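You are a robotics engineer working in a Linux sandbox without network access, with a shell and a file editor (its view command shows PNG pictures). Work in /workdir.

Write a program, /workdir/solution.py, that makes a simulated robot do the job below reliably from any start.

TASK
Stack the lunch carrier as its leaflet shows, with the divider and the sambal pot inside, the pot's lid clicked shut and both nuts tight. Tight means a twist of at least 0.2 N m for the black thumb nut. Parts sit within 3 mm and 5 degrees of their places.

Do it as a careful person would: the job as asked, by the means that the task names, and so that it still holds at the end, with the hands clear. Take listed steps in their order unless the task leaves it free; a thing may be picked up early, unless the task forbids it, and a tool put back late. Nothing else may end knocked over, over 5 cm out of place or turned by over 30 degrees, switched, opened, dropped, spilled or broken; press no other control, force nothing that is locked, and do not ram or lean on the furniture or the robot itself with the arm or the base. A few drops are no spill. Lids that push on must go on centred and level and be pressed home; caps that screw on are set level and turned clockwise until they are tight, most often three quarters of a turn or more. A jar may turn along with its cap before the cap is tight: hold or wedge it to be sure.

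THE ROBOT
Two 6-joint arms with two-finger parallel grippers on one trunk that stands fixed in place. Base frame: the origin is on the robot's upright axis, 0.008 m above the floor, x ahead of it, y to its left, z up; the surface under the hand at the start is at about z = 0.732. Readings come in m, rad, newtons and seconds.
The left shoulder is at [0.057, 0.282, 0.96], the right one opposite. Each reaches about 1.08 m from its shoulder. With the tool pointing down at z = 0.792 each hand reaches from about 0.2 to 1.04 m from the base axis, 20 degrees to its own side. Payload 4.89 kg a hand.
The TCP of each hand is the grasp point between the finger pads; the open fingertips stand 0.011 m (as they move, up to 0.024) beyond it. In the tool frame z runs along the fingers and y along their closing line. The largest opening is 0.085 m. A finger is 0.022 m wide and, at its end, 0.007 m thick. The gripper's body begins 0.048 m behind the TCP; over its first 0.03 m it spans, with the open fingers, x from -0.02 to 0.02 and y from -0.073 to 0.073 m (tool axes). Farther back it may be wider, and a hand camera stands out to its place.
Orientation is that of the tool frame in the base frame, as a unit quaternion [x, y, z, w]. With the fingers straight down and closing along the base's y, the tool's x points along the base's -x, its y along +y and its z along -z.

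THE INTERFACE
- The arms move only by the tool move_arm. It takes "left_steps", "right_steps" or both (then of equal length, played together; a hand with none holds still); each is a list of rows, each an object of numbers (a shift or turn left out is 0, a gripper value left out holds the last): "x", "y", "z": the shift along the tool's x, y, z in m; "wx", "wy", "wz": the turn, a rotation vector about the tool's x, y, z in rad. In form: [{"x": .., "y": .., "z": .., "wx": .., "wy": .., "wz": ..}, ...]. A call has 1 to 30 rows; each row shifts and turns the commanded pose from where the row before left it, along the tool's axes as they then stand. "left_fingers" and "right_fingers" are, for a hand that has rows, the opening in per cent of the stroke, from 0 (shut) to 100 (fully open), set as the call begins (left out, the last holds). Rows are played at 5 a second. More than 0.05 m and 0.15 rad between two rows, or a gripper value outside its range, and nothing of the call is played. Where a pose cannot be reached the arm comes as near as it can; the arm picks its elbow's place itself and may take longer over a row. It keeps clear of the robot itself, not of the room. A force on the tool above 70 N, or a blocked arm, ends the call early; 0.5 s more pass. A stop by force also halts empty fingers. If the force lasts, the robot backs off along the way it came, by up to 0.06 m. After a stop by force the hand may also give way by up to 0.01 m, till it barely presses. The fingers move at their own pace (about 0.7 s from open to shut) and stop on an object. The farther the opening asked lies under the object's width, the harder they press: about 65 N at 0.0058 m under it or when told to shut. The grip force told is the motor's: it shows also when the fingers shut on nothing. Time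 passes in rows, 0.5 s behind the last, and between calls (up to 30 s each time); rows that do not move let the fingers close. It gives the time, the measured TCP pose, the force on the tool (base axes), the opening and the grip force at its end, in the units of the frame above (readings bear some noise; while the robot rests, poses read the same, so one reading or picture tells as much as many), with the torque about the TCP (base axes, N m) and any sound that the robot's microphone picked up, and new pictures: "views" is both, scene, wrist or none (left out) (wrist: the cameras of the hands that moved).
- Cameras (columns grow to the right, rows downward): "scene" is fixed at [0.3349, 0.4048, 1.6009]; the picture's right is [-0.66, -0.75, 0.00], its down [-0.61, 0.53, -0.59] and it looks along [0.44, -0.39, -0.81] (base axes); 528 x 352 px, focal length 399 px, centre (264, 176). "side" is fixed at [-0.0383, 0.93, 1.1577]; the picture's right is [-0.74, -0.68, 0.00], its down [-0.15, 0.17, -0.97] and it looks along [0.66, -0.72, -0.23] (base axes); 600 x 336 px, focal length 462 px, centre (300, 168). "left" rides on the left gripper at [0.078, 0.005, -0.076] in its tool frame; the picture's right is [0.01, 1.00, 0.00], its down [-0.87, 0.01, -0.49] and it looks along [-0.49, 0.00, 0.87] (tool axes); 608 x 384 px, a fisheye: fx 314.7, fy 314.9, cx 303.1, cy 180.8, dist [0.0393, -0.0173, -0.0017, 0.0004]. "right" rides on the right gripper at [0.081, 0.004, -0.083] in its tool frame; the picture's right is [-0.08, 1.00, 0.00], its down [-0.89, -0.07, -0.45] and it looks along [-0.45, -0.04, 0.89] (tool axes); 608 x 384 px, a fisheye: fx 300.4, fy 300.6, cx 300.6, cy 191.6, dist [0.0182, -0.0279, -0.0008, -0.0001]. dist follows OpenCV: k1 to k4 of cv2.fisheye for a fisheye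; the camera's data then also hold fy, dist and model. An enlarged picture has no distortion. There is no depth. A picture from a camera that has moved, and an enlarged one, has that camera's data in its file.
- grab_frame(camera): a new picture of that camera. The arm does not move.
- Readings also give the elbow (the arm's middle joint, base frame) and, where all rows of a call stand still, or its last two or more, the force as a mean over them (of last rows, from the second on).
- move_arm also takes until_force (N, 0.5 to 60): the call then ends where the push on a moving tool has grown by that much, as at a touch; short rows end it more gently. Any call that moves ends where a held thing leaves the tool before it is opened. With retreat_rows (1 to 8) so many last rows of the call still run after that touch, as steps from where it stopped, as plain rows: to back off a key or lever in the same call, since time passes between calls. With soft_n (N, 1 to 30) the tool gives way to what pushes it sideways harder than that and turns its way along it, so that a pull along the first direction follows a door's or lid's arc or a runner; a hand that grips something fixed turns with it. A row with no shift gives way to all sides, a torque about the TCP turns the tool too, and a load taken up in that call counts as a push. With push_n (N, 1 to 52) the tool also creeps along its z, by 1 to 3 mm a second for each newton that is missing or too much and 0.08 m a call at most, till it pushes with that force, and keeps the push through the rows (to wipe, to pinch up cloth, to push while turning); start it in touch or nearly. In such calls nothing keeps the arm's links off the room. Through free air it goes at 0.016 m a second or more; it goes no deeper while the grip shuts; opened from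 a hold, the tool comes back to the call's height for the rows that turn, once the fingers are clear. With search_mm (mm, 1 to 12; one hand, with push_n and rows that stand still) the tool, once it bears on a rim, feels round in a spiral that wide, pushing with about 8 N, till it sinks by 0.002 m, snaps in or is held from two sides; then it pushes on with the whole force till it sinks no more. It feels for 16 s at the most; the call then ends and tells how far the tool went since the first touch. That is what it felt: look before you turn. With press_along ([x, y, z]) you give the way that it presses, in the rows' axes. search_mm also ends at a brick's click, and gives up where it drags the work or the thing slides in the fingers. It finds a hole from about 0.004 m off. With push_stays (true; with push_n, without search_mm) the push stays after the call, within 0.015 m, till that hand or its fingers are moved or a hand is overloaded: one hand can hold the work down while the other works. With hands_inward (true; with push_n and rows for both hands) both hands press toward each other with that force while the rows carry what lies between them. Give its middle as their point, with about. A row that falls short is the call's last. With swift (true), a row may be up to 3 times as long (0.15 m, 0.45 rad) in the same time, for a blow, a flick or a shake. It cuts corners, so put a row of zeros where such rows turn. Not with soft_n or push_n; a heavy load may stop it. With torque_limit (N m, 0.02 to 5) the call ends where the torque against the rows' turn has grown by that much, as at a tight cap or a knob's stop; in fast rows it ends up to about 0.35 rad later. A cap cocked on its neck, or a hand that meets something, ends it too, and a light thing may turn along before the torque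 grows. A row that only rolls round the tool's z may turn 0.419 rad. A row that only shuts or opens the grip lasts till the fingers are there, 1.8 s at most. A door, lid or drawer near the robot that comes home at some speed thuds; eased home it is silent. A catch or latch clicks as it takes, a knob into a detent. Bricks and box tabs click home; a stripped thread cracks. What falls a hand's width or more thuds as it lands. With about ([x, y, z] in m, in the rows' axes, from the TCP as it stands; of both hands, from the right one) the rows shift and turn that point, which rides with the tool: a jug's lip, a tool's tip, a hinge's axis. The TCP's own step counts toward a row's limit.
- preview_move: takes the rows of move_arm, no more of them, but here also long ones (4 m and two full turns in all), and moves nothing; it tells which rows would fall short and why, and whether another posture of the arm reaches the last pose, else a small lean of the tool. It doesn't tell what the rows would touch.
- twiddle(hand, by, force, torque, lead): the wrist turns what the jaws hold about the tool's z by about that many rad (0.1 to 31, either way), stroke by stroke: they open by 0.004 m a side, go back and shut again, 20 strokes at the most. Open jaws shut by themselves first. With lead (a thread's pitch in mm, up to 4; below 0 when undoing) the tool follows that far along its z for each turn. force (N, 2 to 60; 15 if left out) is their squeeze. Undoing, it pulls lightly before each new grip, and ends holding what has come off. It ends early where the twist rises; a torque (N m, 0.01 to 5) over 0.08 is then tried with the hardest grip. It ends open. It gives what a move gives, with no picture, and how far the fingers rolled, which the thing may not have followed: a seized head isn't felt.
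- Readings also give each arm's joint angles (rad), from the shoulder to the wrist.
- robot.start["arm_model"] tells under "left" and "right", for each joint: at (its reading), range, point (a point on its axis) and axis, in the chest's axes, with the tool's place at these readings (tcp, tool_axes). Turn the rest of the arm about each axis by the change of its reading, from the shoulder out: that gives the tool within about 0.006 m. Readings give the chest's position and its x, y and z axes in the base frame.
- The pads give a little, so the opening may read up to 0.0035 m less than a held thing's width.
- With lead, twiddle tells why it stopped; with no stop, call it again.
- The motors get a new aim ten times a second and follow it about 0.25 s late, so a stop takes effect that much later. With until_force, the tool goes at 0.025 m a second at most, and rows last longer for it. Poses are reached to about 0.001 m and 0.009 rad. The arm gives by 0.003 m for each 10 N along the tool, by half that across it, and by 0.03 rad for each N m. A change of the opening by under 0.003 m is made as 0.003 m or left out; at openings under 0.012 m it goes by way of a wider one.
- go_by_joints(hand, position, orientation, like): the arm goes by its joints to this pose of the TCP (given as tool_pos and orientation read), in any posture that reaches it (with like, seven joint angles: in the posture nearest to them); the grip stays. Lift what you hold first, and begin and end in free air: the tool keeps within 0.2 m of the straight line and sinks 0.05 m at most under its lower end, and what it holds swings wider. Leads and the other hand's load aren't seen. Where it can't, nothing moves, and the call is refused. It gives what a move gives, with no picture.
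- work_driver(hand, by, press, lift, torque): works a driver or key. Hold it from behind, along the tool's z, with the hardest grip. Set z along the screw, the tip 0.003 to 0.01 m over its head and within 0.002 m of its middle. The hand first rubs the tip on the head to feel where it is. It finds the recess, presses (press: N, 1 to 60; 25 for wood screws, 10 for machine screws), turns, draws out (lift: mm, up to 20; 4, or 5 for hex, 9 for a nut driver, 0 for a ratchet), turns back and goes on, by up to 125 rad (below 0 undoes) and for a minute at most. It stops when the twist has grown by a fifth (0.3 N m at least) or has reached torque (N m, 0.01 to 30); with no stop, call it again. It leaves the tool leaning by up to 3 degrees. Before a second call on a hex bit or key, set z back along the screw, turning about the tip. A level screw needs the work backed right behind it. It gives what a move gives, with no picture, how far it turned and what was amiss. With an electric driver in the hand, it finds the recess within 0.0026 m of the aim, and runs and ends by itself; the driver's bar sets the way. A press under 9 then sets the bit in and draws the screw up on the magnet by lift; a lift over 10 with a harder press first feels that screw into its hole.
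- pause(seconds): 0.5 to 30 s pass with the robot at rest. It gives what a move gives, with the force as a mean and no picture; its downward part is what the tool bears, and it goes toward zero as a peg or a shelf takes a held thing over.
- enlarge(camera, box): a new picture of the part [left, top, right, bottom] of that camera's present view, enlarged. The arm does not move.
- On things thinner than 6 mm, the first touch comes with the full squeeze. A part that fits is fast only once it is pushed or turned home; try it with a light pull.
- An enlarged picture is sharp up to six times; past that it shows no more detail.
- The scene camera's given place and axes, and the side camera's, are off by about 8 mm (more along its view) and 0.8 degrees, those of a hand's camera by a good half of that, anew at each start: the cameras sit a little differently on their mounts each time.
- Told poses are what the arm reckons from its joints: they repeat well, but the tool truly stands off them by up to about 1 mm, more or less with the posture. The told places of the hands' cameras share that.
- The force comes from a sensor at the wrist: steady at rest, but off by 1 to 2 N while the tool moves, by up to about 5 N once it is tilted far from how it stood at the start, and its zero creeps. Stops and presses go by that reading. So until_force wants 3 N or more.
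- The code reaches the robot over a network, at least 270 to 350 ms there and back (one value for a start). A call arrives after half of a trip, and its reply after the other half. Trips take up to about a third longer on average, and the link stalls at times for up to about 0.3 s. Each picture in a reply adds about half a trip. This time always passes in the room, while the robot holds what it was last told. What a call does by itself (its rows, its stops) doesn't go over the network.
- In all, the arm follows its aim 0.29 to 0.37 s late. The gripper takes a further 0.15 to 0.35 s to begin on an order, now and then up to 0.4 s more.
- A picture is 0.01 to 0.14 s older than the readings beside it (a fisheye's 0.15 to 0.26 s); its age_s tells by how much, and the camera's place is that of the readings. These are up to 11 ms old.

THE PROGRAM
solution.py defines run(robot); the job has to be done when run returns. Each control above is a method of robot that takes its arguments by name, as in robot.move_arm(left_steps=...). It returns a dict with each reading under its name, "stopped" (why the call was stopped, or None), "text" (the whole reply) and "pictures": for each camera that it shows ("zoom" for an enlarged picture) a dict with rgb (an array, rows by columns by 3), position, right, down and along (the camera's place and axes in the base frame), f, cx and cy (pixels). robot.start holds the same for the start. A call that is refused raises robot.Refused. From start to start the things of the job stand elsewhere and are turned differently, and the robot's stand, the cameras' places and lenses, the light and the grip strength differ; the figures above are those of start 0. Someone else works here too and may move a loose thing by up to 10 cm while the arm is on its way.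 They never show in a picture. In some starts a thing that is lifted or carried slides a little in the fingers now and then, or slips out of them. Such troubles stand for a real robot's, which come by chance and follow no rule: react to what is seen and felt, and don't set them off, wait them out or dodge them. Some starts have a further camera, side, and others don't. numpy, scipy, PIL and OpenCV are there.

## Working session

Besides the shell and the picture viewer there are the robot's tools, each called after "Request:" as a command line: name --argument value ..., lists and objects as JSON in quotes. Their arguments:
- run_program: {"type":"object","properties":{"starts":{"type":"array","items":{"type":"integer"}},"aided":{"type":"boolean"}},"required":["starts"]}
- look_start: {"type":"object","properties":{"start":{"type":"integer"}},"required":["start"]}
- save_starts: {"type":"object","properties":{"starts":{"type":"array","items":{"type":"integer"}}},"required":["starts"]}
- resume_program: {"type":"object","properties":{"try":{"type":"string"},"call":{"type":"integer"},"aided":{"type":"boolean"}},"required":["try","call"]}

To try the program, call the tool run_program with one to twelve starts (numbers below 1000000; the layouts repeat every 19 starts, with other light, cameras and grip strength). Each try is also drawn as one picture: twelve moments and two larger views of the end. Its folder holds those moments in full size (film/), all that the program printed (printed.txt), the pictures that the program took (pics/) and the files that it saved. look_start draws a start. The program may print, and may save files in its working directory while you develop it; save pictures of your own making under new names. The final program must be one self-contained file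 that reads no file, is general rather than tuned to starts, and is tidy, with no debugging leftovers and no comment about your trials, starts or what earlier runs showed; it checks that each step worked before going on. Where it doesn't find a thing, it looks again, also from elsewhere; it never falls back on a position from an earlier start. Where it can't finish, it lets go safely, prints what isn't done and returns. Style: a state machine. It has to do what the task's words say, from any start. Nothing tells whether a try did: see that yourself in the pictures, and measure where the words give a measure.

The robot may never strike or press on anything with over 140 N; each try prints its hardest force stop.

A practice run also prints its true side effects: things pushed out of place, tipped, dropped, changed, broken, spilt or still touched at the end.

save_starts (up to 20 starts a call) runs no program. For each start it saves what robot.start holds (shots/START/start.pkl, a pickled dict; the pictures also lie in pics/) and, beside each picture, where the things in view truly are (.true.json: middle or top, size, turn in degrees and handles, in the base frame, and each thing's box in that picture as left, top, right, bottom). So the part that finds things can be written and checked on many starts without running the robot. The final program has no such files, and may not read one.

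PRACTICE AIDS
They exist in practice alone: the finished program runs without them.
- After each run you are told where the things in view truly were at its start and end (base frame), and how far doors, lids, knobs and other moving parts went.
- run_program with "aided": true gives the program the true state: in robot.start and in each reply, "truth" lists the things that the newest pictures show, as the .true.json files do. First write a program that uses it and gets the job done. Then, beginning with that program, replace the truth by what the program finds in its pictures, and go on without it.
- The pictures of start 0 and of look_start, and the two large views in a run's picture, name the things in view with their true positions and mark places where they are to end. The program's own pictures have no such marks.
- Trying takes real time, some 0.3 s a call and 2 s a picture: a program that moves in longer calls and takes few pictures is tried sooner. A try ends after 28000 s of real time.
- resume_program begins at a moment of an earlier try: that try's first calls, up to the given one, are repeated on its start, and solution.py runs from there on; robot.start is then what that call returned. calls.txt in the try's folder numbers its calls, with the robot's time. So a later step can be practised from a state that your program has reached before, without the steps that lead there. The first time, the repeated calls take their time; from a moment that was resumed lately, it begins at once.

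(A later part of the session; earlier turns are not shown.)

```bash
cd /workdir && cat dev/harness.py dev/build.py dev/x_nut1.py dev/tr.py dev/ed.py dev/show.py dev/lg dev/t_plan.py; cat dev/lib.py
```

```text
# ================= dev harness
import pickle, base64, time, traceback
np.set_printoptions(precision=2, suppress=True, linewidth=220)
LOG = open('log.txt', 'w'); NOTES = []; STATES = {}
def six(T): return np.r_[T[:3, 3], rotvec_of(T)] * 1e3
def fmt(a): return f'{a:.2f}' if isinstance(a, (float, np.floating)) else str(a)
def log(*a): LOG.write(f'[{SPY.n} {SPY.t:.0f}s] ' + ' '.join(map(fmt, a)) + '\n'); LOG.flush()
def note(tag, body, views, twist_of=None, **kw):
    if twist_of is not None: kw['d'] = six(twist_of)
    NOTES.append(dict(tag=tag, call=SPY.n, pose=body.pose, scale=body.scale, match=body.match, step=len(JOB.scene.done),
                      views=[(v.number, v.pose, getattr(v, 'record', None), body.outline(v)[1].astype(np.float32)) for v in views]))
    log(f'N{len(NOTES) - 1}', tag, 'm', float(body.match), body.position * 1e3, 'yaw', np.degrees(yaw_of(body.pose)), 'tilt', np.degrees(tilt_of(body.pose)), f'sc {body.scale:.4f}' if tag == 'carrier' else '', *[f'{k}={fmt(v)}' for k, v in kw.items()])
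class Spy:
    def __init__(s, robot): s.r = robot; s.start = dict(robot.start); s.Refused = robot.Refused; s.n = 0; s.t = 0; s.pics = {}
    def __getattr__(s, name):
        def call(**kw):
            s.n += 1
            try: o = getattr(s.r, name)(**kw)
            except s.Refused as e: log('REFUSED', name, e); raise
            s.t = o.get('time', s.t)
            for p in (o.get('pictures') or {}).values(): p['number'] = s.n
            if name not in ('enlarge', 'grab_frame'):
                hs = [h for h in ('left', 'right') if h + '_steps' in kw or kw.get('hand') == h]
                extra = {k: v for k, v in o.items() if not k.startswith(('left', 'right', 'chest')) and k not in ('text', 'time', 'pictures', 'truth') and v}
                log('   .', name, {k: (len(v) if k.endswith('steps') else round(v, 2) if isinstance(v, float) else v) for k, v in kw.items()},
                    *[f"{np.array(o[h + '_tool_pos']) * 1e3} F{o[h + '_force']} T{o[h + '_wrist_torque']} o{o[h + '_opening'] * 1e3:.1f} g{o[h + '_grasp_force']}" for h in hs if h + '_force' in o], str(extra or '')[:260])
                TEXT.write(f"--- {s.n}\n{o['text']}\n"); TEXT.flush()
            if o.get('truth'): TRUTH[s.n] = o['truth']
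            return o
        return call
TEXT = open('text.txt', 'w'); TRUTH = {}
def snapshot(job, state):
    sc = job.scene; B = lambda b: None if b is None else (b.pose, b.scale, b.match)
    return dict(state=state.name, done=len(sc.done), carrier=B(sc.carrier), seat=job.seat, seats=[s.seat for s in sc.done + sc.to_do],
                guesses={p.name: [B(b) for b in bs] for p, bs in sc.guesses.items()},
                hands={n: dict(mount=h.mount, bracket=h.bracket, load=B(h.load), lens={k: v for k, v in h.lens.items() if k != 'rgb'}) for n, h in job.hands.items()},
                arm_model=SPY.start['arm_model'])
def enter(job, state):
    log('=====', state.name, job.scene.to_do[0].part.name if job.scene.to_do else '', f'cpu {time.process_time():.0f}')
    STATES.setdefault(SPY.n, snapshot(job, state))
    if STOP and STOP(job, state): raise StopIteration
def restore(S):
    SPY.start['arm_model'] = S['arm_model']
    SPY.start.update({k: v for k, v in SPY.pause(seconds=0.5).items() if k != 'pictures'})
    SPY.start['pictures'] = {n: dict(h['lens'], rgb=np.zeros((384, 608, 3), np.uint8)) for n, h in S['hands'].items()}
    job = Job(SPY); sc = job.scene; steps = sorted(sc.to_do, key=lambda s: min(range(9), key=lambda i: np.linalg.norm(S['seats'][i] - s.seat)))
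    sc.done, sc.to_do = steps[:S['done']], steps[S['done']:]
    def B(solids, b):
        if b is None: return None
        r = Body(solids, b[0], b[1]); r.match = b[2]; return r
    sc.carrier = B(GREEN_TIN.solids, S['carrier']); job.seat = S['seat']
    sc.guesses = {p: [B(p.solids, b) for b in S['guesses'].get(p.name, [])] for p in LARGE_FIRST}
    for n, h in S['hands'].items():
        H = job.hands[n]; H.mount, H.bracket = h['mount'], h['bracket']; H.load = B(job.step.part.solids, h['load']) if h['load'] else None
    if sc.to_do and sc.guesses[job.step.part]: job.target = sc.guesses[job.step.part][0]
    return job, State[S['state']]
RESUME = None; STOP = None; EXPERIMENT = None
def run(robot):
    global SPY, JOB
    SPY = Spy(robot)
    try:
        if RESUME:
            SPY.n = RESUME[0]; JOB, state = restore(pickle.loads(base64.b64decode(RESUME[1])))
        else: JOB, state = Job(SPY), State.CALIBRATE
        EXPERIMENT(JOB, state) if EXPERIMENT else JOB.run(state)
    except StopIteration: pass
    except Exception: log(traceback.format_exc()); print(traceback.format_exc()[-500:])
    finally: pickle.dump(dict(notes=NOTES, states=STATES, truth=TRUTH), open('dev.pkl', 'wb'))
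"""build.py final | build.py dev [extra.py] [resume RUNDIR CALL]"""
import sys,glob,pickle,base64
a=sys.argv[1:];s=''.join(open(f).read() for f in sorted(glob.glob('/workdir/src/*.py')))
if a[0]=='final': s=''.join(l for l in s.splitlines(True) if '#DEV' not in l)
else:
    s+=open('/workdir/dev/harness.py').read()
    for f in a:
        if f.endswith('.py'): s+=open(f).read()
    if 'resume' in a:
        d,c=a[a.index('resume')+1:][:2]; S=pickle.load(open(f'/workdir/runs/{d}/dev.pkl','rb'))['states'][int(c)]
        s+=f'\nRESUME=({c},{base64.b64encode(pickle.dumps(S))!r})\n'; print(S['state'],S['done'])
compile(s,'s','exec');open('/workdir/solution.py','w').write(s);print(len(s.splitlines()),'lines')

STOPS = [State.RELEASE]
def STOP(job, state): return state in STOPS
def until(job, state, *stops):
    STOPS[:] = stops
    try: job.run(state)
    except StopIteration: pass
def EXPERIMENT(job, state):
    steps = list(job.scene.to_do); sc = job.scene
    until(job, state, State.FIND_PART)
    h = job.hands['right']; r = job.robot
    nuts = sorted(steps[7:], key=lambda s: np.linalg.norm(sc.carrier.point(s.seat) - h.shoulder))
    sc.to_do = nuts + steps[:7]
    until(job, State.FIND_PART, State.RELEASE)
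    def tr(tag, name='nut'):
        o = r.enlarge(camera='right', box=[230, 180, 390, 330]); h.read(r.pause(seconds=0.5))
        log(tag, 'yaw', hand_yaw(h.pose), 'z', (h.pose[2,3]) * 1e3, h.force, h.torque, [(t['centre'], t['yaw'], t['tilt']) for t in o.get('truth', []) if name in t['name']])
    tr('start')
    for k in range(4):
        o = r.twiddle(hand='right', by=3.0, force=15, lead=1.0); h.read(o); tr('tw')
    h.set_fingers(0.04); h.load = None; h.move(shifted(h.pose, 0.05 * Z)); tr('off')
    for st in steps[2:4]:
        sc.to_do = [st] + [s for s in steps[:8] if s is not st]
        until(job, State.FIND_PART, State.PICK)
        cost, grip = best_grip(h, st, job.target, sc.carrier, sc.cloud(but=job.target))
        job.travel(h, grip @ frame(-APPROACH * Z)); h.feel((grip, 5 * MM))
        w = job.size(st.part.width)
        for sq in np.arange(0, 7, 0.5):
            h.set_fingers(w + (3.2 - min(sq, 2)) * MM); o0 = h.opening - w - (3.2 - min(sq, 2)) * MM
            h.set_fingers(w - sq * MM)
            log('SQ', st.part.name, sq, 'off', o0 / MM, 'over', (h.opening - w) / MM + sq, 'g', h.reply['right_grasp_force'], h.reply.get('heard'), [t['yaw'] for t in h.reply.get('truth', []) if t['name'] == st.part.name])
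            if h.reply.get('heard'): break
        h.set_fingers(w + 0.012); h.move(shifted(h.pose, 0.05 * Z))
"""tr.py RUN_START from to step names... : truth per call"""
import sys,re
from runs import *
r=rundir(sys.argv[1]);d=devdata(r)['truth'];L={}
for l in open(r+'/log.txt'):
    m=re.match(r'\[(\d+) .*\. move_arm .*?\} (.* g[\d.]+)',l)
    if m: L[int(m[1])]=re.sub(r' +',' ',m[2].replace(',',''))
for k in range(*map(int,sys.argv[2:5])):
    print(k,*[f"{[round(c*1e3) for c in t['centre']]} {t.get('yaw'):.0f} t{t.get('tilt')}".replace(',','') for n in sys.argv[5:] for t in d.get(k,[]) if n in t['name'] and (n!='nut' or t['centre'][2]>.8)],'|',L.get(k,''))
def ed(f,*pairs):
    import glob
    p=glob.glob(f'/workdir/src/{f}*')[0] if f[0].isdigit() else '/workdir/'+f; s=open(p).read()
    for a,b in zip(pairs[::2],pairs[1::2]):
        if '…' in a:
            x,y=a.split('…'); assert s.count(x)==1,(s.count(x),x); i=s.index(x); j=s.index(y,i+len(x)) if y else len(s); s=s[:i]+b+s[j:]
        else: assert s.count(a)==1,(s.count(a),a); s=s.replace(a,b)
    open(p,'w').write(s)
"""show.py out size cols RUN:N[.v] ... overlays of notes"""
import sys,pickle,glob,cv2,numpy as np
sys.path.insert(0,'/workdir/dev');from mont import mont;from runs import *
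size,cols=int(sys.argv[1]),int(sys.argv[2]);ims=[];L=[]
for a in sys.argv[3:]:
    if ':' in a: run,a=a.split(':'); run=rundir(run); N=pickle.load(open(run+'/dev.pkl','rb'))['notes']
    full=a.endswith('f');a=a.rstrip('f');n=N[int(a.split('.')[0])]
    for i,(num,pose,rec,px) in enumerate(n['views']):
        if '.' in a and str(i) not in a.split('.')[1]: continue
        im=cv2.imread(picfile(run,num));im=(255*(im/255)**.75).astype(np.uint8)
        lo,hi=(px.min(0)-15,px.max(0)+15) if len(px) and not full else (np.zeros(2),np.array([608,608.]))
        k=size/max(hi-lo);im=cv2.warpAffine(im,np.array([[k,0,-k*lo[0]],[0,k,-k*lo[1]]],float),(size,size),flags=cv2.INTER_CUBIC)
        for p in (px-lo)*k: cv2.circle(im,(int(p[0]*16),int(p[1]*16)),11,(0,255,0),-1,cv2.LINE_AA,4)
        ims.append(im);L.append(f"{a} {n['tag']} {n['match']:.2f}")
mont(ims,'/tmp/v/a.png',cols,size,labels=L)
#!/bin/bash
# lg RUN START 'from-regex' ['to-regex'] [grep]
f=$(ls -d /workdir/runs/$(printf %03d $1)_*start$2)/log.txt
sed -n "/$3/,/${4:-ZZZZ}/p" $f | grep -E "${5:-.}" | sed -E "s/move_arm //; s/_steps//; s/'(left|right)_fingers'/f/; s/the force on the tool[^\"']*//; s/ +/ /g; s/[',]//g; s/\[ /[/g; s/ \]/]/g" | cut -c1-${W:-170}
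exec(open('/workdir/dev/lib.py').read())
TT=json.load(open('dev/truth.json'));NM=['blue divider','yellow tin','sambal pot','orange lid','red tin','green lid','carrying handle','nut0','nut1']
class R: start=pickle.load(open('shots/0/start.pkl','rb'))
H={n:Hand(R,n) for n in('left','right')}
for L in list(TT)[int(sys.argv[1])::2]:
    T=TT[L];sc=true_scale(T);car=Body(GREEN_TIN.solids,true_pose(T,'green tin'),sc);S=leaflet()
    B=[Body(s.part.solids,true_pose(T,n),sc) for s,n in zip(S,NM)];line=f'{L:>2} {car.position[:2]}';t=time.time()
    for i,s in enumerate(S):
        cloud=np.vstack([Body(GREEN_TIN.solids+[x for d in S[:i] for x in d.solids],car.pose,sc).cloud()]+[b.cloud() for b in B[i+1:]])
        c,tool=best_grip(H[s.hand],s,B[i],car,cloud)
        line+=f' |{c:.1f}'+('' if tool is None else f' y{hand_yaw(tool):.1f}'+(f' l{np.pi-tilt_of(tool):.2f}' if tool[2,2]>-.999 else ''))
        if s.part is NUT:
            for h in H.values():
                c,st=best_stroke(h,Body(NUT.solids,frame(car.point(s.seat)),sc),cloud); line+=f' {h.name[0].upper()}{len(st)}'+(f'/{np.pi-tilt_of(st[0]):.1f}' if st else '')
    print(line,round(time.time()-t))
import sys,glob,pickle,json,time
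sys.path.insert(0,'/workdir/dev')
from mont import mont
for _f in sorted(glob.glob('/workdir/src/*.py')): exec(compile(open(_f).read(),_f,'exec'))
np.set_printoptions(precision=2,suppress=True,linewidth=200)
def six(T): return np.r_[T[:3,3],rotvec_of(T)]*1e3
STARTS=[0]+list(range(20,38))
def data(s): return pickle.load(open(glob.glob(f'/workdir/runs/00[56]_start{s}/data.pkl')[0],'rb'))
def mkview(d,M=np.eye(4),hide=True):
    v=View(d['pic'],M)
    if hide: hide_gripper(v,d['tool'],d['opening'])
    return v
def draw(view,bodies,crop=True,gamma=.7,size=608,pad=15,mask=False):
    im=(255*(view.rgb[...,::-1]/255)**gamma).astype(np.uint8)
    if mask: im[view.free==0,2]=160
    P=[b.outline(view)[1] for b in bodies]; lo=np.zeros(2);hi=view.size-1.
    if crop and sum(map(len,P)): A=np.vstack(P);lo=A.min(0)-pad;hi=A.max(0)+pad
    k=size/max(hi-lo)
    im=cv2.warpAffine(im,np.array([[k,0,-k*lo[0]],[0,k,-k*lo[1]]]),(size,size),flags=cv2.INTER_CUBIC)
    for px,c in zip(P,[(0,255,0),(255,0,255),(0,0,255),(255,255,0)]*5):
        for p in (px-lo)*k: cv2.circle(im,(int(p[0]*16),int(p[1]*16)),10,c,-1,cv2.LINE_AA,4)
    return im
def sharp(b,views,w=.2e-3):
    e=edge_equations(b,views,1e-3)
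    if e is None: return 0
    return np.average(np.max(e[2]*np.exp(-.5*(e[1]/np.maximum(w,.5*e[4][:,None]))**2),1),weights=e[3])
def learn(dims,make,items,keys,steps=(.4,.25,.12),reach=1.2e-3,drift=.15e-3):
    """items: [body,views,spread,arg]; coordinate search of dims with refits"""
    def score(keep=False):
        t=0
        for it in items:
            b=fit(Body(make(*it[3:]),it[0].pose,it[0].scale),it[1],it[2],reach,drift); t+=b.match
            if keep: it[0]=b
        return t/len(items)
    best=score(True)
    for st in steps:
        for k in keys:
            v=dims[k]; f={0:score()}
            for i in (-1,1): dims[k]=v+i*st; f[i]=score()
            while True:
                i=max(f,key=f.get)
                if (i-1 in f and i+1 in f) or abs(i)>5: break
                j=i+np.sign(i); dims[k]=v+j*st; f[j]=score()
            d=(f[i+1]-f[i-1])/(2*(2*f[i]-f[i-1]-f[i+1])+1e-9) if abs(i)<=5 else 0
            dims[k]=round(float(v+(i+d)*st),2); best=score(True)
        print(round(best,3),{k:dims[k] for k in keys},flush=True)
def true_scale(T): return (T['red tin']['size'][0]+T['carrying handle']['size'][0]+sum(T['lid board']['size'][:2])+T['green tin']['size'][0]+T['green tin']['size'][2])/1.258
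def true_pose(T,n): return upright([*T[n]['centre'][:2],T[n]['foot_top_z'][0]+(.005 if T[n]['tilt'] else 0)],np.radians(T[n]['yaw']))
from runs import *
def log(*a,**k): pass
note=log
def noteviews(run,n):
    V=[]
    for num,pose,rec,_ in n['views']:
        f=picfile(run,num);p=json.load(open(f[:-3]+'json'));p['rgb']=cv2.imread(f)[...,::-1]
        v=View(p);v.pose=pose;hide_gripper(v,rec[1],rec[2]);v.tool=rec[1];v.opening=rec[2];V.append(v)
    return V
```

```bash
cd /workdir && . dev/env && ls runs/014_start8 runs/014_start8/film && W=200 dev/lg 14 8 'SCREW' 'ZZZZ' | (head -40; echo ...; tail -60)
```

```text
runs/014_start8:
calls.txt
dev.pkl
film
film.png
log.txt
pics
printed.txt
solution.py
text.txt

runs/014_start8/film:
00_0s.png
01_41s.png
02_88s.png
03_133s.png
04_198s.png
05_277s.png
06_386s.png
07_530s.png
08_733s.png
09_860s.png
10_1005s.png
11_1126s.png
[284 523s] ===== SCREW thumb nut cpu 61
[285 525s] . {right: 1 f: 38.06} [662.1 -0.8 959.6] F[0.2 0.0 -0.6] T[-0.01 0.0 -0.04] o32.4 g0.1 
[286 527s] . {right: 7} [763. -18.2 1037.8] F[-0.6 -0.4 -0.4] T[0.04 -0.11 -0.04] o32.4 g0.2 
[288 530s] . {right: 5} [725.1 87.8 1045.4] F[0.8 -0.2 -0.2] T[0.02 0.1 -0.02] o32.4 g0.0 
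[289 530s] N91 stack m 0.53 [726.96 29.59 745.15] yaw 25.24 tilt 0.00 
[289 530s] N92 check m 0.81 [662.02 -0.86 907.63] yaw 25.24 tilt 0.54 d=[-0.72 0.15 4.48 -0.39 9.5 0.02]
[289 530s] stroke right 18 1.07 0.00
[290 536s] . {right: 9} [662.6 -0.7 968.4] F[0.4 0.0 -0.2] T[0.0 0.04 -0.02] o32.4 g0.0 
[291 538s] . {right: 3} [662.6 -0.6 958.5] F[0.5 -0.2 0.0] T[0.0 0.05 -0.01] o32.4 g0.1 
[292 541s] . {right: 9 until_force: 4.0} [663.1 -0.2 932.9] F[0.1 0.3 0.0] T[-0.06 -0.02 -0.02] o32.4 g0.0 
[293 543s] . {right: 1 f: 0.0} [663. -0.3 933.] F[0.2 0.1 0.0] T[-0.04 0.03 -0.01] o26.4 g50.4 
[294 547s] . {right: 17 torque_limit: 0.12} [662.7 -1.1 933.1] F[0.2 -0.3 -0.3] T[-0.01 0.0 -0.01] o26.4 g50.8 
[295 549s] . {right: 1 f: 38.06} [662.7 -1.1 933.] F[0.4 0.0 -0.4] T[-0.01 0.0 -0.02] o32.7 g0.0 
[296 552s] . {right: 9} [662.7 -1.1 933.2] F[0.2 0.1 -0.2] T[-0.04 0.0 -0.03] o32.7 g0.0 
[297 554s] . {right: 1 f: 0.0} [662.7 -1.2 933.3] F[0.2 -0.4 0.1] T[0.01 0.01 -0.02] o26.1 g50.9 
[298 558s] . {right: 17 torque_limit: 0.12} [662.7 -1.3 933.1] F[0.6 0.0 -0.2] T[-0.02 0.06 -0.01] o25.5 g50.9 
[299 560s] . {right: 1 f: 38.06} [662.7 -1.3 933.1] F[0.4 -0.2 -0.5] T[0.03 0.05 -0.03] o32.4 g0.1 
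[300 563s] . {right: 9} [662.7 -0.3 932.7] F[0.5 -0.1 -0.7] T[0.02 0.04 -0.03] o32.4 g0.0 
[301 564s] . {right: 1 f: 0.0} [662.6 -0.2 932.7] F[0.6 -0.3 -0.2] T[0.03 0.07 -0.02] o24.3 g51.0 
[302 571s] . {right: 17 torque_limit: 0.12} [663.1 -0.6 932.7] F[0.4 0.9 -2.6] T[-0.09 -0.04 -0.01] o24.3 g50.7 
[303 573s] . {right: 1 f: 38.06} [663.2 -0.4 933.] F[0.3 0.3 -0.4] T[-0.03 0.01 -0.03] o32.4 g0.0 
[304 576s] . {right: 9} [662.4 -0.5 932.8] F[0.3 0.1 -0.7] T[-0.03 0.01 -0.03] o32.4 g0.0 
[305 578s] . {right: 1 f: 0.0} [662.4 -0.5 933.] F[0.1 -0.3 -0.3] T[0.03 0.02 -0.02] o26.4 g50.5 
[306 582s] . {right: 17 torque_limit: 0.12} [662.5 -0.8 932.8] F[0.9 -0.4 -0.4] T[0.05 0.09 -0.02] o26.4 g51.3 
[307 584s] . {right: 1 f: 38.06} [662.5 -0.8 932.8] F[0.8 -0.4 -0.7] T[0.04 0.08 -0.03] o32.1 g0.0 
[308 587s] . {right: 9} [662.7 -0.8 932.8] F[0.3 -0.1 -0.3] T[0.01 0.03 -0.02] o32.1 g0.1 
[309 589s] . {right: 1 f: 0.0} [662.7 -0.9 933.] F[0.2 0.2 0.1] T[-0.02 0.01 -0.04] o25.5 g50.9 
[310 593s] . {right: 17 torque_limit: 0.12} [662.8 -0.9 932.8] F[0.1 -0.3 0.0] T[0.01 -0.03 -0.03] o25.5 g51.0 
[311 595s] . {right: 1 f: 38.06} [662.8 -0.9 932.8] F[0.0 -0.4 -0.2] T[0.04 -0.04 -0.03] o32.4 g0.0 
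[312 597s] . {right: 9} [662.9 -1. 932.9] F[0.4 -0.1 -0.2] T[0.01 0.02 -0.03] o32.4 g0.0 
[313 599s] . {right: 1 f: 0.0} [662.8 -1. 932.9] F[0.4 -0.1 -0.2] T[0.02 0.04 -0.03] o25.5 g51.0 
[314 604s] . {right: 17 torque_limit: 0.12} [662.4 -0.4 932.7] F[0.3 0.4 -2.3] T[-0.04 -0.05 -0.01] o24.3 g51.0 
[315 607s] . {right: 1 f: 38.06} [662.5 -0.4 933.8] F[0.1 -0.4 -0.6] T[0.04 -0.02 -0.02] o32.4 g0.0 
[316 610s] . {right: 9} [662.7 -0.7 932.6] F[0.3 -0.3 -0.4] T[0.04 0.04 -0.01] o32.4 g0.1 
[317 612s] . {right: 1 f: 0.0} [662.7 -0.7 932.6] F[0.1 -0.2 -0.1] T[0.03 0.03 -0.02] o26.4 g50.6 
[318 616s] . {right: 17 torque_limit: 0.12} [662.7 -0.3 932.5] F[-0.1 -0.2 -0.6] T[-0.05 -0.01 -0.01] o26.4 g50.1 
[319 618s] . {right: 1 f: 38.06} [662.4 -0.3 933.5] F[0.5 -0.3 -0.9] T[0.03 0.04 -0.02] o32.1 g0.1 
[320 620s] . {right: 9} [663.1 -1.3 933.1] F[0.4 0.1 -0.5] T[-0.01 0.03 -0.03] o32.1 g0.0 
[321 622s] . {right: 1 f: 0.0} [663.1 -1.4 933.] F[0.2 0.2 -0.1] T[-0.04 0.04 -0.03] o26.1 g50.3 
[322 626s] . {right: 17 torque_limit: 0.12} [662.2 -0.1 932.9] F[0.0 0.1 -0.4] T[0.0 -0.02 -0.02] o25.5 g50.7 
...
[477 985s] SETBACK the carrier wasnt found
[477 985s] ===== FIND_CARRIER thumb nut cpu 93
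[478 992s] . {right: 12} [488.9 -340.3 1045.8] F[0.0 0.4 -0.9] T[-0.06 0.0 -0.04] o32.1 g0.0 
[480 994s] . {right: 8} [749.7 -339.6 1045.3] F[-0.2 0.7 -1.0] T[-0.11 -0.06 -0.05] o32.1 g0.0 
[482 998s] . {right: 10} [488.4 -82.4 1045.3] F[0.2 0.4 -0.6] T[-0.07 -0.02 -0.05] o32.1 g0.0 
[484 1000s] . {right: 6} [669.1 -61.4 1045.2] F[-0.3 0.4 -0.4] T[-0.06 -0.07 -0.03] o32.1 g0.0 
[486 1003s] . {right: 3} [700.3 -69.6 1044.8] F[-0.2 0.4 -0.8] T[-0.05 -0.03 -0.02] o32.1 g0.0 
[488 1005s] . {right: 5} [700. 30.3 1045.7] F[-0.3 0.4 -0.7] T[-0.06 -0.05 -0.03] o32.1 g0.0 
[489 1005s] N102 carrier m 0.42 [732.9 -17.93 745.37] yaw 166.04 tilt 0.00 sc 0.9461
[490 1011s] . {right: 8} [799.5 -209.1 1046.3] F[-0.1 0.7 -1.0] T[-0.1 -0.03 -0.04] o32.1 g0.0 
[492 1014s] . {right: 5} [800.4 -107.4 1044.9] F[-0.2 0.3 -0.6] T[-0.04 -0.05 -0.04] o32.1 g0.1 
[493 1014s] N103 carrier m 0.06 [829.36 -153. 747.75] yaw 89.83 tilt 0.00 sc 0.9461
[494 1019s] . {right: 5} [739.8 -12.3 1044.7] F[-0.3 0.2 -1.1] T[-0.04 -0.07 -0.02] o32.1 g0.1 
[496 1021s] . {right: 4} [731.6 82.5 1045.] F[-0.1 0.6 -0.7] T[-0.08 -0.04 -0.03] o32.1 g0.0 
[497 1021s] N104 carrier m 0.15 [767.13 36.35 743.07] yaw 2.95 tilt 0.00 sc 0.9461
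[498 1026s] . {right: 6} [640.7 -54.8 1045.7] F[-0.4 0.5 -0.9] T[-0.08 -0.06 -0.03] o32.1 g0.0 
[500 1029s] . {right: 5} [639.8 46.2 1045.2] F[-0.2 0.4 -0.8] T[-0.07 -0.05 -0.03] o32.1 g0.1 
[501 1029s] N105 carrier m 0.12 [675.84 -3.64 743.24] yaw 111.47 tilt 0.00 sc 0.9461
[501 1029s] SETBACK the carrier wasnt found
[501 1029s] ===== FIND_CARRIER thumb nut cpu 105
[502 1036s] . {right: 11} [477.1 -339. 1044.] F[-0.3 0.8 -1.0] T[-0.11 -0.06 -0.04] o32.1 g0.2 
[504 1039s] . {right: 8} [739.8 -338.9 1044.7] F[-0.3 0.5 -0.9] T[-0.08 -0.05 -0.05] o32.1 g0.0 
[506 1042s] . {right: 10} [478.5 -101.5 1044.3] F[0.3 -0.2 -1.3] T[0.04 0.01 -0.04] o32.1 g0.0 
[508 1045s] . {right: 6} [659.7 -81.1 1044.8] F[0.0 0.3 -1.1] T[-0.05 -0.01 -0.05] o32.1 g0.0 
[510 1047s] . {right: 4} [699.6 -68. 1045.3] F[-0.3 0.4 -0.7] T[-0.07 -0.03 -0.04] o32.1 g0.1 
[512 1050s] . {right: 5} [700.1 32.3 1045.3] F[0.0 -0.2 -1.2] T[0.01 -0.03 -0.04] o32.1 g0.1 
[513 1050s] N106 carrier m 0.42 [732.82 -17.63 745.56] yaw 166.04 tilt 0.00 sc 0.9461
[514 1055s] . {right: 6} [739.9 -124.5 1044.7] F[-0.2 0.5 -0.6] T[-0.08 -0.03 -0.04] o32.1 g0.0 
[516 1058s] . {right: 5} [740.1 -23.7 1046.1] F[-0.4 0.5 -0.7] T[-0.07 -0.09 -0.04] o32.1 g0.1 
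[517 1058s] N107 carrier m 0.16 [773.72 -71.53 741.89] yaw -0.91 tilt 0.00 sc 0.9461
[518 1063s] . {right: 6} [800.4 -206.5 1045.1] F[-0.1 0.7 -0.8] T[-0.1 -0.02 -0.03] o32.1 g0.0 
[520 1066s] . {right: 5} [800.3 -105.2 1045.] F[0.0 0.5 -1.3] T[-0.09 -0.04 -0.03] o32.1 g0.0 
[521 1066s] N108 carrier m 0.05 [827.9 -155.25 746.58] yaw 91.54 tilt 0.00 sc 0.9461
[522 1070s] . {right: 3} [780. -107.9 1045.6] F[0.0 0.6 -0.5] T[-0.12 -0.01 -0.02] o32.1 g0.1 
[524 1073s] . {right: 5} [779.5 -8.4 1045.1] F[0.1 0.0 -0.9] T[0.0 -0.03 -0.04] o32.1 g0.2 
[525 1073s] N109 carrier m 0.14 [806.57 -61.09 754.18] yaw 16.81 tilt 0.00 sc 0.9461
[525 1073s] SETBACK the carrier wasnt found
[525 1073s] ===== FIND_CARRIER thumb nut cpu 116
[526 1079s] . {right: 11} [464.6 -289.1 1044.6] F[-0.1 0.4 -0.7] T[-0.05 -0.02 -0.03] o32.1 g0.0 
[528 1082s] . {right: 8} [725.3 -250.4 1044.3] F[0.4 0.0 -0.5] T[-0.03 0.03 -0.04] o32.1 g0.0 
[530 1086s] . {right: 10} [465.1 10. 1045.2] F[-0.3 -0.1 -0.8] T[0.0 -0.06 -0.05] o32.1 g0.0 
[532 1089s] . {right: 6} [645. 29.9 1045.5] F[-0.5 0.0 -0.5] T[0.0 -0.11 -0.04] o32.1 g0.0 
[534 1091s] . {right: 5} [703.9 -66.3 1045.3] F[-0.4 0.6 -0.5] T[-0.09 -0.09 -0.03] o32.1 g0.1 
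[536 1094s] . {right: 5} [704. 34.6 1044.3] F[-0.4 0.0 -0.3] T[-0.02 -0.07 -0.03] o32.1 g0.1 
[537 1094s] N110 carrier m 0.45 [753.82 -18.45 754.35] yaw 176.31 tilt 8.03 sc 0.9461
[538 1099s] . {right: 4} [742.2 71.4 1045.5] F[-0.1 0.3 -1.3] T[-0.04 -0.04 -0.05] o32.1 g0.1 
[540 1101s] . {right: 4} [701.3 116.7 1045.1] F[-0.3 0.5 -0.8] T[-0.09 -0.05 -0.02] o32.1 g0.1 
[541 1101s] N111 carrier m 0.20 [937.92 240.43 742.08] yaw 54.23 tilt 0.00 sc 0.9461
[542 1106s] . {right: 6} [784.3 -41.6 1044.8] F[0.1 0.4 -0.3] T[-0.05 -0.02 -0.03] o32.1 g0.0 
[544 1108s] . {right: 4} [759.2 42.1 1044.9] F[0.1 0.5 -0.9] T[-0.07 -0.02 -0.04] o32.1 g0.1 
[545 1108s] N112 carrier m 0.15 [812.98 11.75 739.12] yaw 30.03 tilt 0.00 sc 0.9461
[546 1113s] . {right: 4} [735.6 -24.6 1045.5] F[0.0 0.2 -0.6] T[-0.05 0.0 -0.04] o32.1 g0.1 
[548 1116s] . {right: 5} [736.3 76.2 1045.2] F[0.0 0.5 -0.9] T[-0.09 -0.03 -0.03] o32.1 g0.0 
[549 1116s] N113 carrier m 0.18 [766.35 21.26 738.59] yaw 177.46 tilt 0.00 sc 0.9461
[549 1116s] SETBACK the carrier wasnt found
[549 1116s] ===== GIVE_UP thumb nut cpu 127
[550 1121s] . {left: 1 f: 24.82} [440.7 459.3 1049.6] F[0.3 0.1 0.7] T[-0.01 0.05 -0.03] o20.7 g0.1 
[551 1123s] . {right: 1 f: 46.0} [736.3 76.2 1045.] F[0.1 0.3 -0.9] T[-0.07 -0.01 -0.03] o39.3 g0.1 
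[551 1123s] ===== FINISH thumb nut cpu 127
[552 1126s] . {right: 11} [441.7 -341. 1049.] F[-0.4 0.5 -0.9] T[-0.1 -0.06 -0.03] o39.3 g0.1 
```

View /workdir/runs/014_start8/film.png

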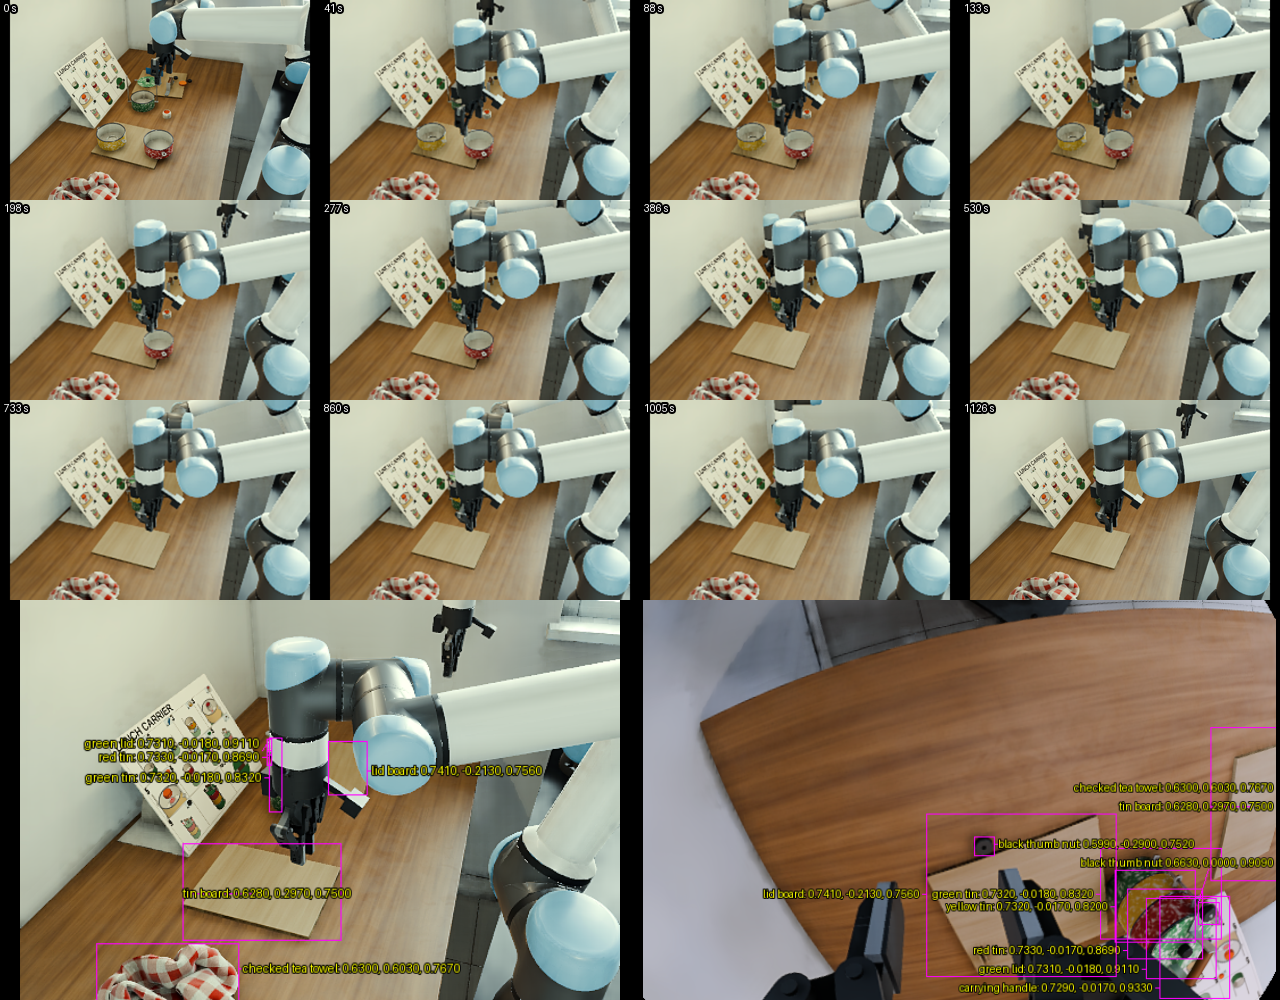

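```bash
cd /workdir && . dev/env && for s in 0 1 3 8 11 18; do echo "== $s"; grep -E "===== (CHECK|PRESS|SCREW)|N[0-9]+ check|SETBACK|inserted" runs/014_start$s/log.txt | sed -E 's/ +/ /g; s/\[[0-9. -]+\] yaw [-0-9.]+//; s/cpu [0-9]+//; s/ [0-9]+s\]/]/' | awk '/=====/{printf "%s ", $0; next}{print}' | grep -v "wasn't found" | cut -c1-150; done
```

```text
== 0
[52] SETBACK the right arm was stopped in row 16 (right hand): the held thing left the tool; the commanded pose is now the measured one
[86] inserted True -0.48
[89] ===== CHECK divider  [93] N16 check m 0.76  tilt 2.86 d=[-2.13 -0.07 0.97 2.29 49.81 2.97]
[115] inserted True -0.83
[118] ===== CHECK yellow tin  [122] N27 check m 0.75  tilt 0.23 d=[ 0.01 0.07 -0.23 0.6 4. 3.31]
[147] inserted False 0.04
[150] ===== CHECK sambal pot  [154] N38 check m 0.70  tilt 0.39 d=[-0.24 0.38 0.5 3.94 5.65 -0.07]
[161] SETBACK the orange lid has been moved
[191] inserted True 1.40
[194] ===== PRESS orange lid  [198] N51 check m 0.88  tilt 0.21 d=[-0.29 -0.06 1.85 0.08 -3.75 0.06]
[212] ===== CHECK orange lid  [216] N53 check m 0.87  tilt 0.49 d=[-0.12 -0.24 0.67 5.16 -6.86 0.1 ]
[236] SETBACK the red tin has slid in the fingers
[242] inserted True -2.02
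[245] ===== CHECK red tin  [249] N66 check m 0.81  tilt 0.24 d=[-0.54 0.09 0.61 3.39 2.53 -0.11]
[271] inserted True -0.45
[274] ===== CHECK green lid  [278] N77 check m 0.74  tilt 0.44 d=[-0.06 0.05 -0.1 -7.72 -0.17 -1.17]
[299] inserted True 3.55
[301] SETBACK the handle was stopped 4 mm over its seat
[311] inserted True 2.77
[314] ===== CHECK handle  [318] N94 check m 0.78  tilt 0.28 d=[-0.34 -0.72 0.3 4.94 -0.26 -5.92]
[339] inserted True 15.94
[341] SETBACK the thumb nut was stopped 16 mm over its seat
[351] inserted True 7.28
[354] ===== SCREW thumb nut  [359] N111 check m 0.83  tilt 0.74 d=[-0.46 -0.19 7.9 12.2 4.2 0.14]
[523] ===== CHECK thumb nut  [527] SETBACK the carrier isn't where it was
== 1
[66] inserted True 33.62
[68] SETBACK the divider was stopped 34 mm over its seat
[83] inserted True 32.93
[85] SETBACK the divider was stopped 33 mm over its seat
[100] inserted True 32.28
[102] SETBACK the divider was stopped 32 mm over its seat
[117] inserted True 32.36
[119] SETBACK the divider was stopped 32 mm over its seat
[134] inserted True 31.58
[136] SETBACK the divider was stopped 32 mm over its seat
[151] inserted True 48.38
[153] SETBACK the divider was stopped 48 mm over its seat
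== 3
[66] inserted True 0.75
[69] ===== CHECK divider  [73] N13 check m 0.92  tilt 0.68 d=[-0.54 1.57 -0.34 -1.08 11.83 0.09]
[95] inserted True -0.87
[98] ===== CHECK yellow tin  [102] N24 check m 0.69  tilt 0.23 d=[ 0.28 0.05 0.38 3.41 -2.25 10.37]
[127] inserted False 0.20
[130] ===== CHECK sambal pot  [134] N35 check m 0.72  tilt 0.68 d=[ 0.1 0.28 0.04 10.65 -5.35 0.03]
[156] inserted True 1.51
[159] ===== PRESS orange lid  [163] N46 check m 0.78  tilt 0.49 d=[-0.38 -0.09 1.6 -5.26 6.76 -0.12]
[173] ===== CHECK orange lid  [177] N48 check m 0.77  tilt 0.32 d=[ 0.15 -0.06 0.47 -3.19 4.65 -0.17]
[199] inserted True -1.82
[202] ===== CHECK red tin  [206] N59 check m 0.75  tilt 0.03 d=[-0.21 -0.06 -0.1 0.43 0.18 1.4 ]
[228] inserted True -0.88
[231] ===== CHECK green lid  [235] N70 check m 0.71  tilt 0.37 d=[-0.2 -0.1 0.01 -6.34 -0.97 0.53]
[256] inserted True -0.06
[259] ===== CHECK handle  [263] N81 check m 0.74  tilt 0.14 d=[-0.13 -0.1 -0.16 -2.45 -0.52 2.21]
[284] inserted True 6.30
[287] ===== SCREW thumb nut  [292] N92 check m 0.78  tilt 0.63 d=[-0.44 0.95 4.88 1.06 10.9 -0.04]
[408] ===== CHECK thumb nut  [412] SETBACK the carrier isn't where it was
== 8
[66] inserted True 1.08
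[69] ===== CHECK divider  [73] N13 check m 0.81  tilt 0.19 d=[-0.18 2.28 0.74 -2.07 2.7 1.74]
[95] inserted True -1.18
[98] ===== CHECK yellow tin  [102] N24 check m 0.63  tilt 0.27 d=[-0.4 0.13 0.44 3.29 3.42 -1.99]
[125] inserted False 0.22
[128] ===== CHECK sambal pot  [132] N35 check m 0.67  tilt 0.64 d=[-0.79 -0.28 1.09 0.13 11.14 0.1 ]
[154] inserted True 1.37
[157] ===== PRESS orange lid  [161] N46 check m 0.77  tilt 0.28 d=[-0.24 -0.79 1.77 -4.01 -2.85 0.12]
[170] ===== CHECK orange lid  [174] N48 check m 0.77  tilt 0.13 d=[-0.34 -0.12 0.87 0.41 -2.19 0.16]
[196] inserted True -2.60
[199] ===== CHECK red tin  [203] N59 check m 0.75  tilt 0.10 d=[-0.14 0.27 0.04 -0.49 1.6 3.44]
[225] inserted True -0.74
[228] ===== CHECK green lid  [232] N70 check m 0.68  tilt 0.10 d=[ 0.18 -0.09 -0.11 -1.71 -0.55 0.11]
[253] inserted True 2.92
[256] ===== CHECK handle  [260] N81 check m 0.74  tilt 0.02 d=[ 0.41 0.06 -0.19 -0.26 -0.26 1.97]
[281] inserted True 5.28
[284] ===== SCREW thumb nut  [289] N92 check m 0.81  tilt 0.54 d=[-0.72 0.15 4.48 -0.39 9.5 0.02]
[425] ===== CHECK thumb nut  [429] SETBACK the carrier isn't where it was
== 11
[66] inserted True 1.13
[69] ===== CHECK divider  [73] N13 check m 0.88  tilt 0.26 d=[ 0.38 0.29 2.93 -0.08 4.57 0.75]
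[95] inserted True -0.50
[98] ===== CHECK yellow tin  [102] N24 check m 0.77  tilt 0.14 d=[-0.25 -0.38 -0.59 -2.39 -0.52 1.07]
[125] inserted False 0.44
[128] ===== CHECK sambal pot  [132] N35 check m 0.67  tilt 0.92 d=[-0.42 0.41 -0.27 16. 1.18 0.03]
[154] inserted True 1.74
[157] ===== PRESS orange lid  [161] N46 check m 0.77  tilt 0.61 d=[-1.42 -0.79 0.99 -8.33 6.76 -0.05]
[173] ===== CHECK orange lid  [177] N48 check m 0.77  tilt 0.41 d=[-0.91 -0.74 0.23 -3.22 6.46 -0.11]
[199] inserted True -1.05
[202] ===== CHECK red tin  [206] N59 check m 0.76  tilt 0.27 d=[-0.07 -0.28 -0.11 -3.89 2.57 -1.71]
[228] inserted True -0.76
[231] ===== CHECK green lid  [235] N70 check m 0.66  tilt 0.56 d=[-0.18 0.05 0.05 -9.28 2.9 -0.99]
[260] inserted True -0.42
[263] ===== CHECK handle  [267] N82 check m 0.73  tilt 0.36 d=[-0.18 0.13 0.14 -5.89 2.42 2.79]
[288] inserted True 15.91
[290] SETBACK the thumb nut was stopped 16 mm over its seat
[300] inserted True 6.08
[303] ===== SCREW thumb nut  [308] N99 check m 0.78  tilt 0.46 d=[-0.39 0.13 7.05 -1.66 7.87 0.01]
[616] ===== CHECK thumb nut  [620] SETBACK the carrier isn't where it was
== 18
[66] inserted True 1.26
[69] ===== CHECK divider  [73] N13 check m 0.83  tilt 2.19 d=[ 0.04 -3.26 -0.07 -38.16 1.17 -7.63]
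[96] inserted False -4.66
[99] ===== CHECK yellow tin  [103] N24 check m 0.69  tilt 0.43 d=[-0.31 0.21 0.26 5.18 5.4 -8.18]
[128] inserted False 0.08
[131] ===== CHECK sambal pot  [135] N35 check m 0.71  tilt 0.94 d=[-1.45 0.1 1.63 1.87 16.38 0.05]
[157] inserted True 1.68
[160] ===== PRESS orange lid  [164] N46 check m 0.76  tilt 0.77 d=[ -0.23 1.31 1.06 6.43 -11.76 0.11]
[180] SETBACK the pot's lid didn't click
[180] ===== PRESS orange lid  [184] N48 check m 0.78  tilt 0.79 d=[ 0.07 0.78 1.45 10.56 -8.89 0.15]
[200] SETBACK the pot's lid didn't click
[200] ===== PRESS orange lid  [204] N50 check m 0.78  tilt 0.83 d=[ 0.26 0.53 1.15 11.72 -8.61 0.09]
[220] SETBACK the pot's lid didn't click
[220] ===== PRESS orange lid  [224] N52 check m 0.78  tilt 0.91 d=[ 0.48 0.15 1.08 12.91 -9.28 0.07]
[240] SETBACK the pot's lid didn't click
[240] ===== PRESS orange lid  [244] N54 check m 0.78  tilt 0.73 d=[ 0.65 0.26 1.3 10.66 -7.1 0.12]
[260] SETBACK the pot's lid didn't click
[260] ===== PRESS orange lid  [264] N56 check m 0.78  tilt 0.85 d=[ 0.54 0.3 0.95 11.88 -8.78 0.06]
[280] SETBACK the pot's lid didn't click
```

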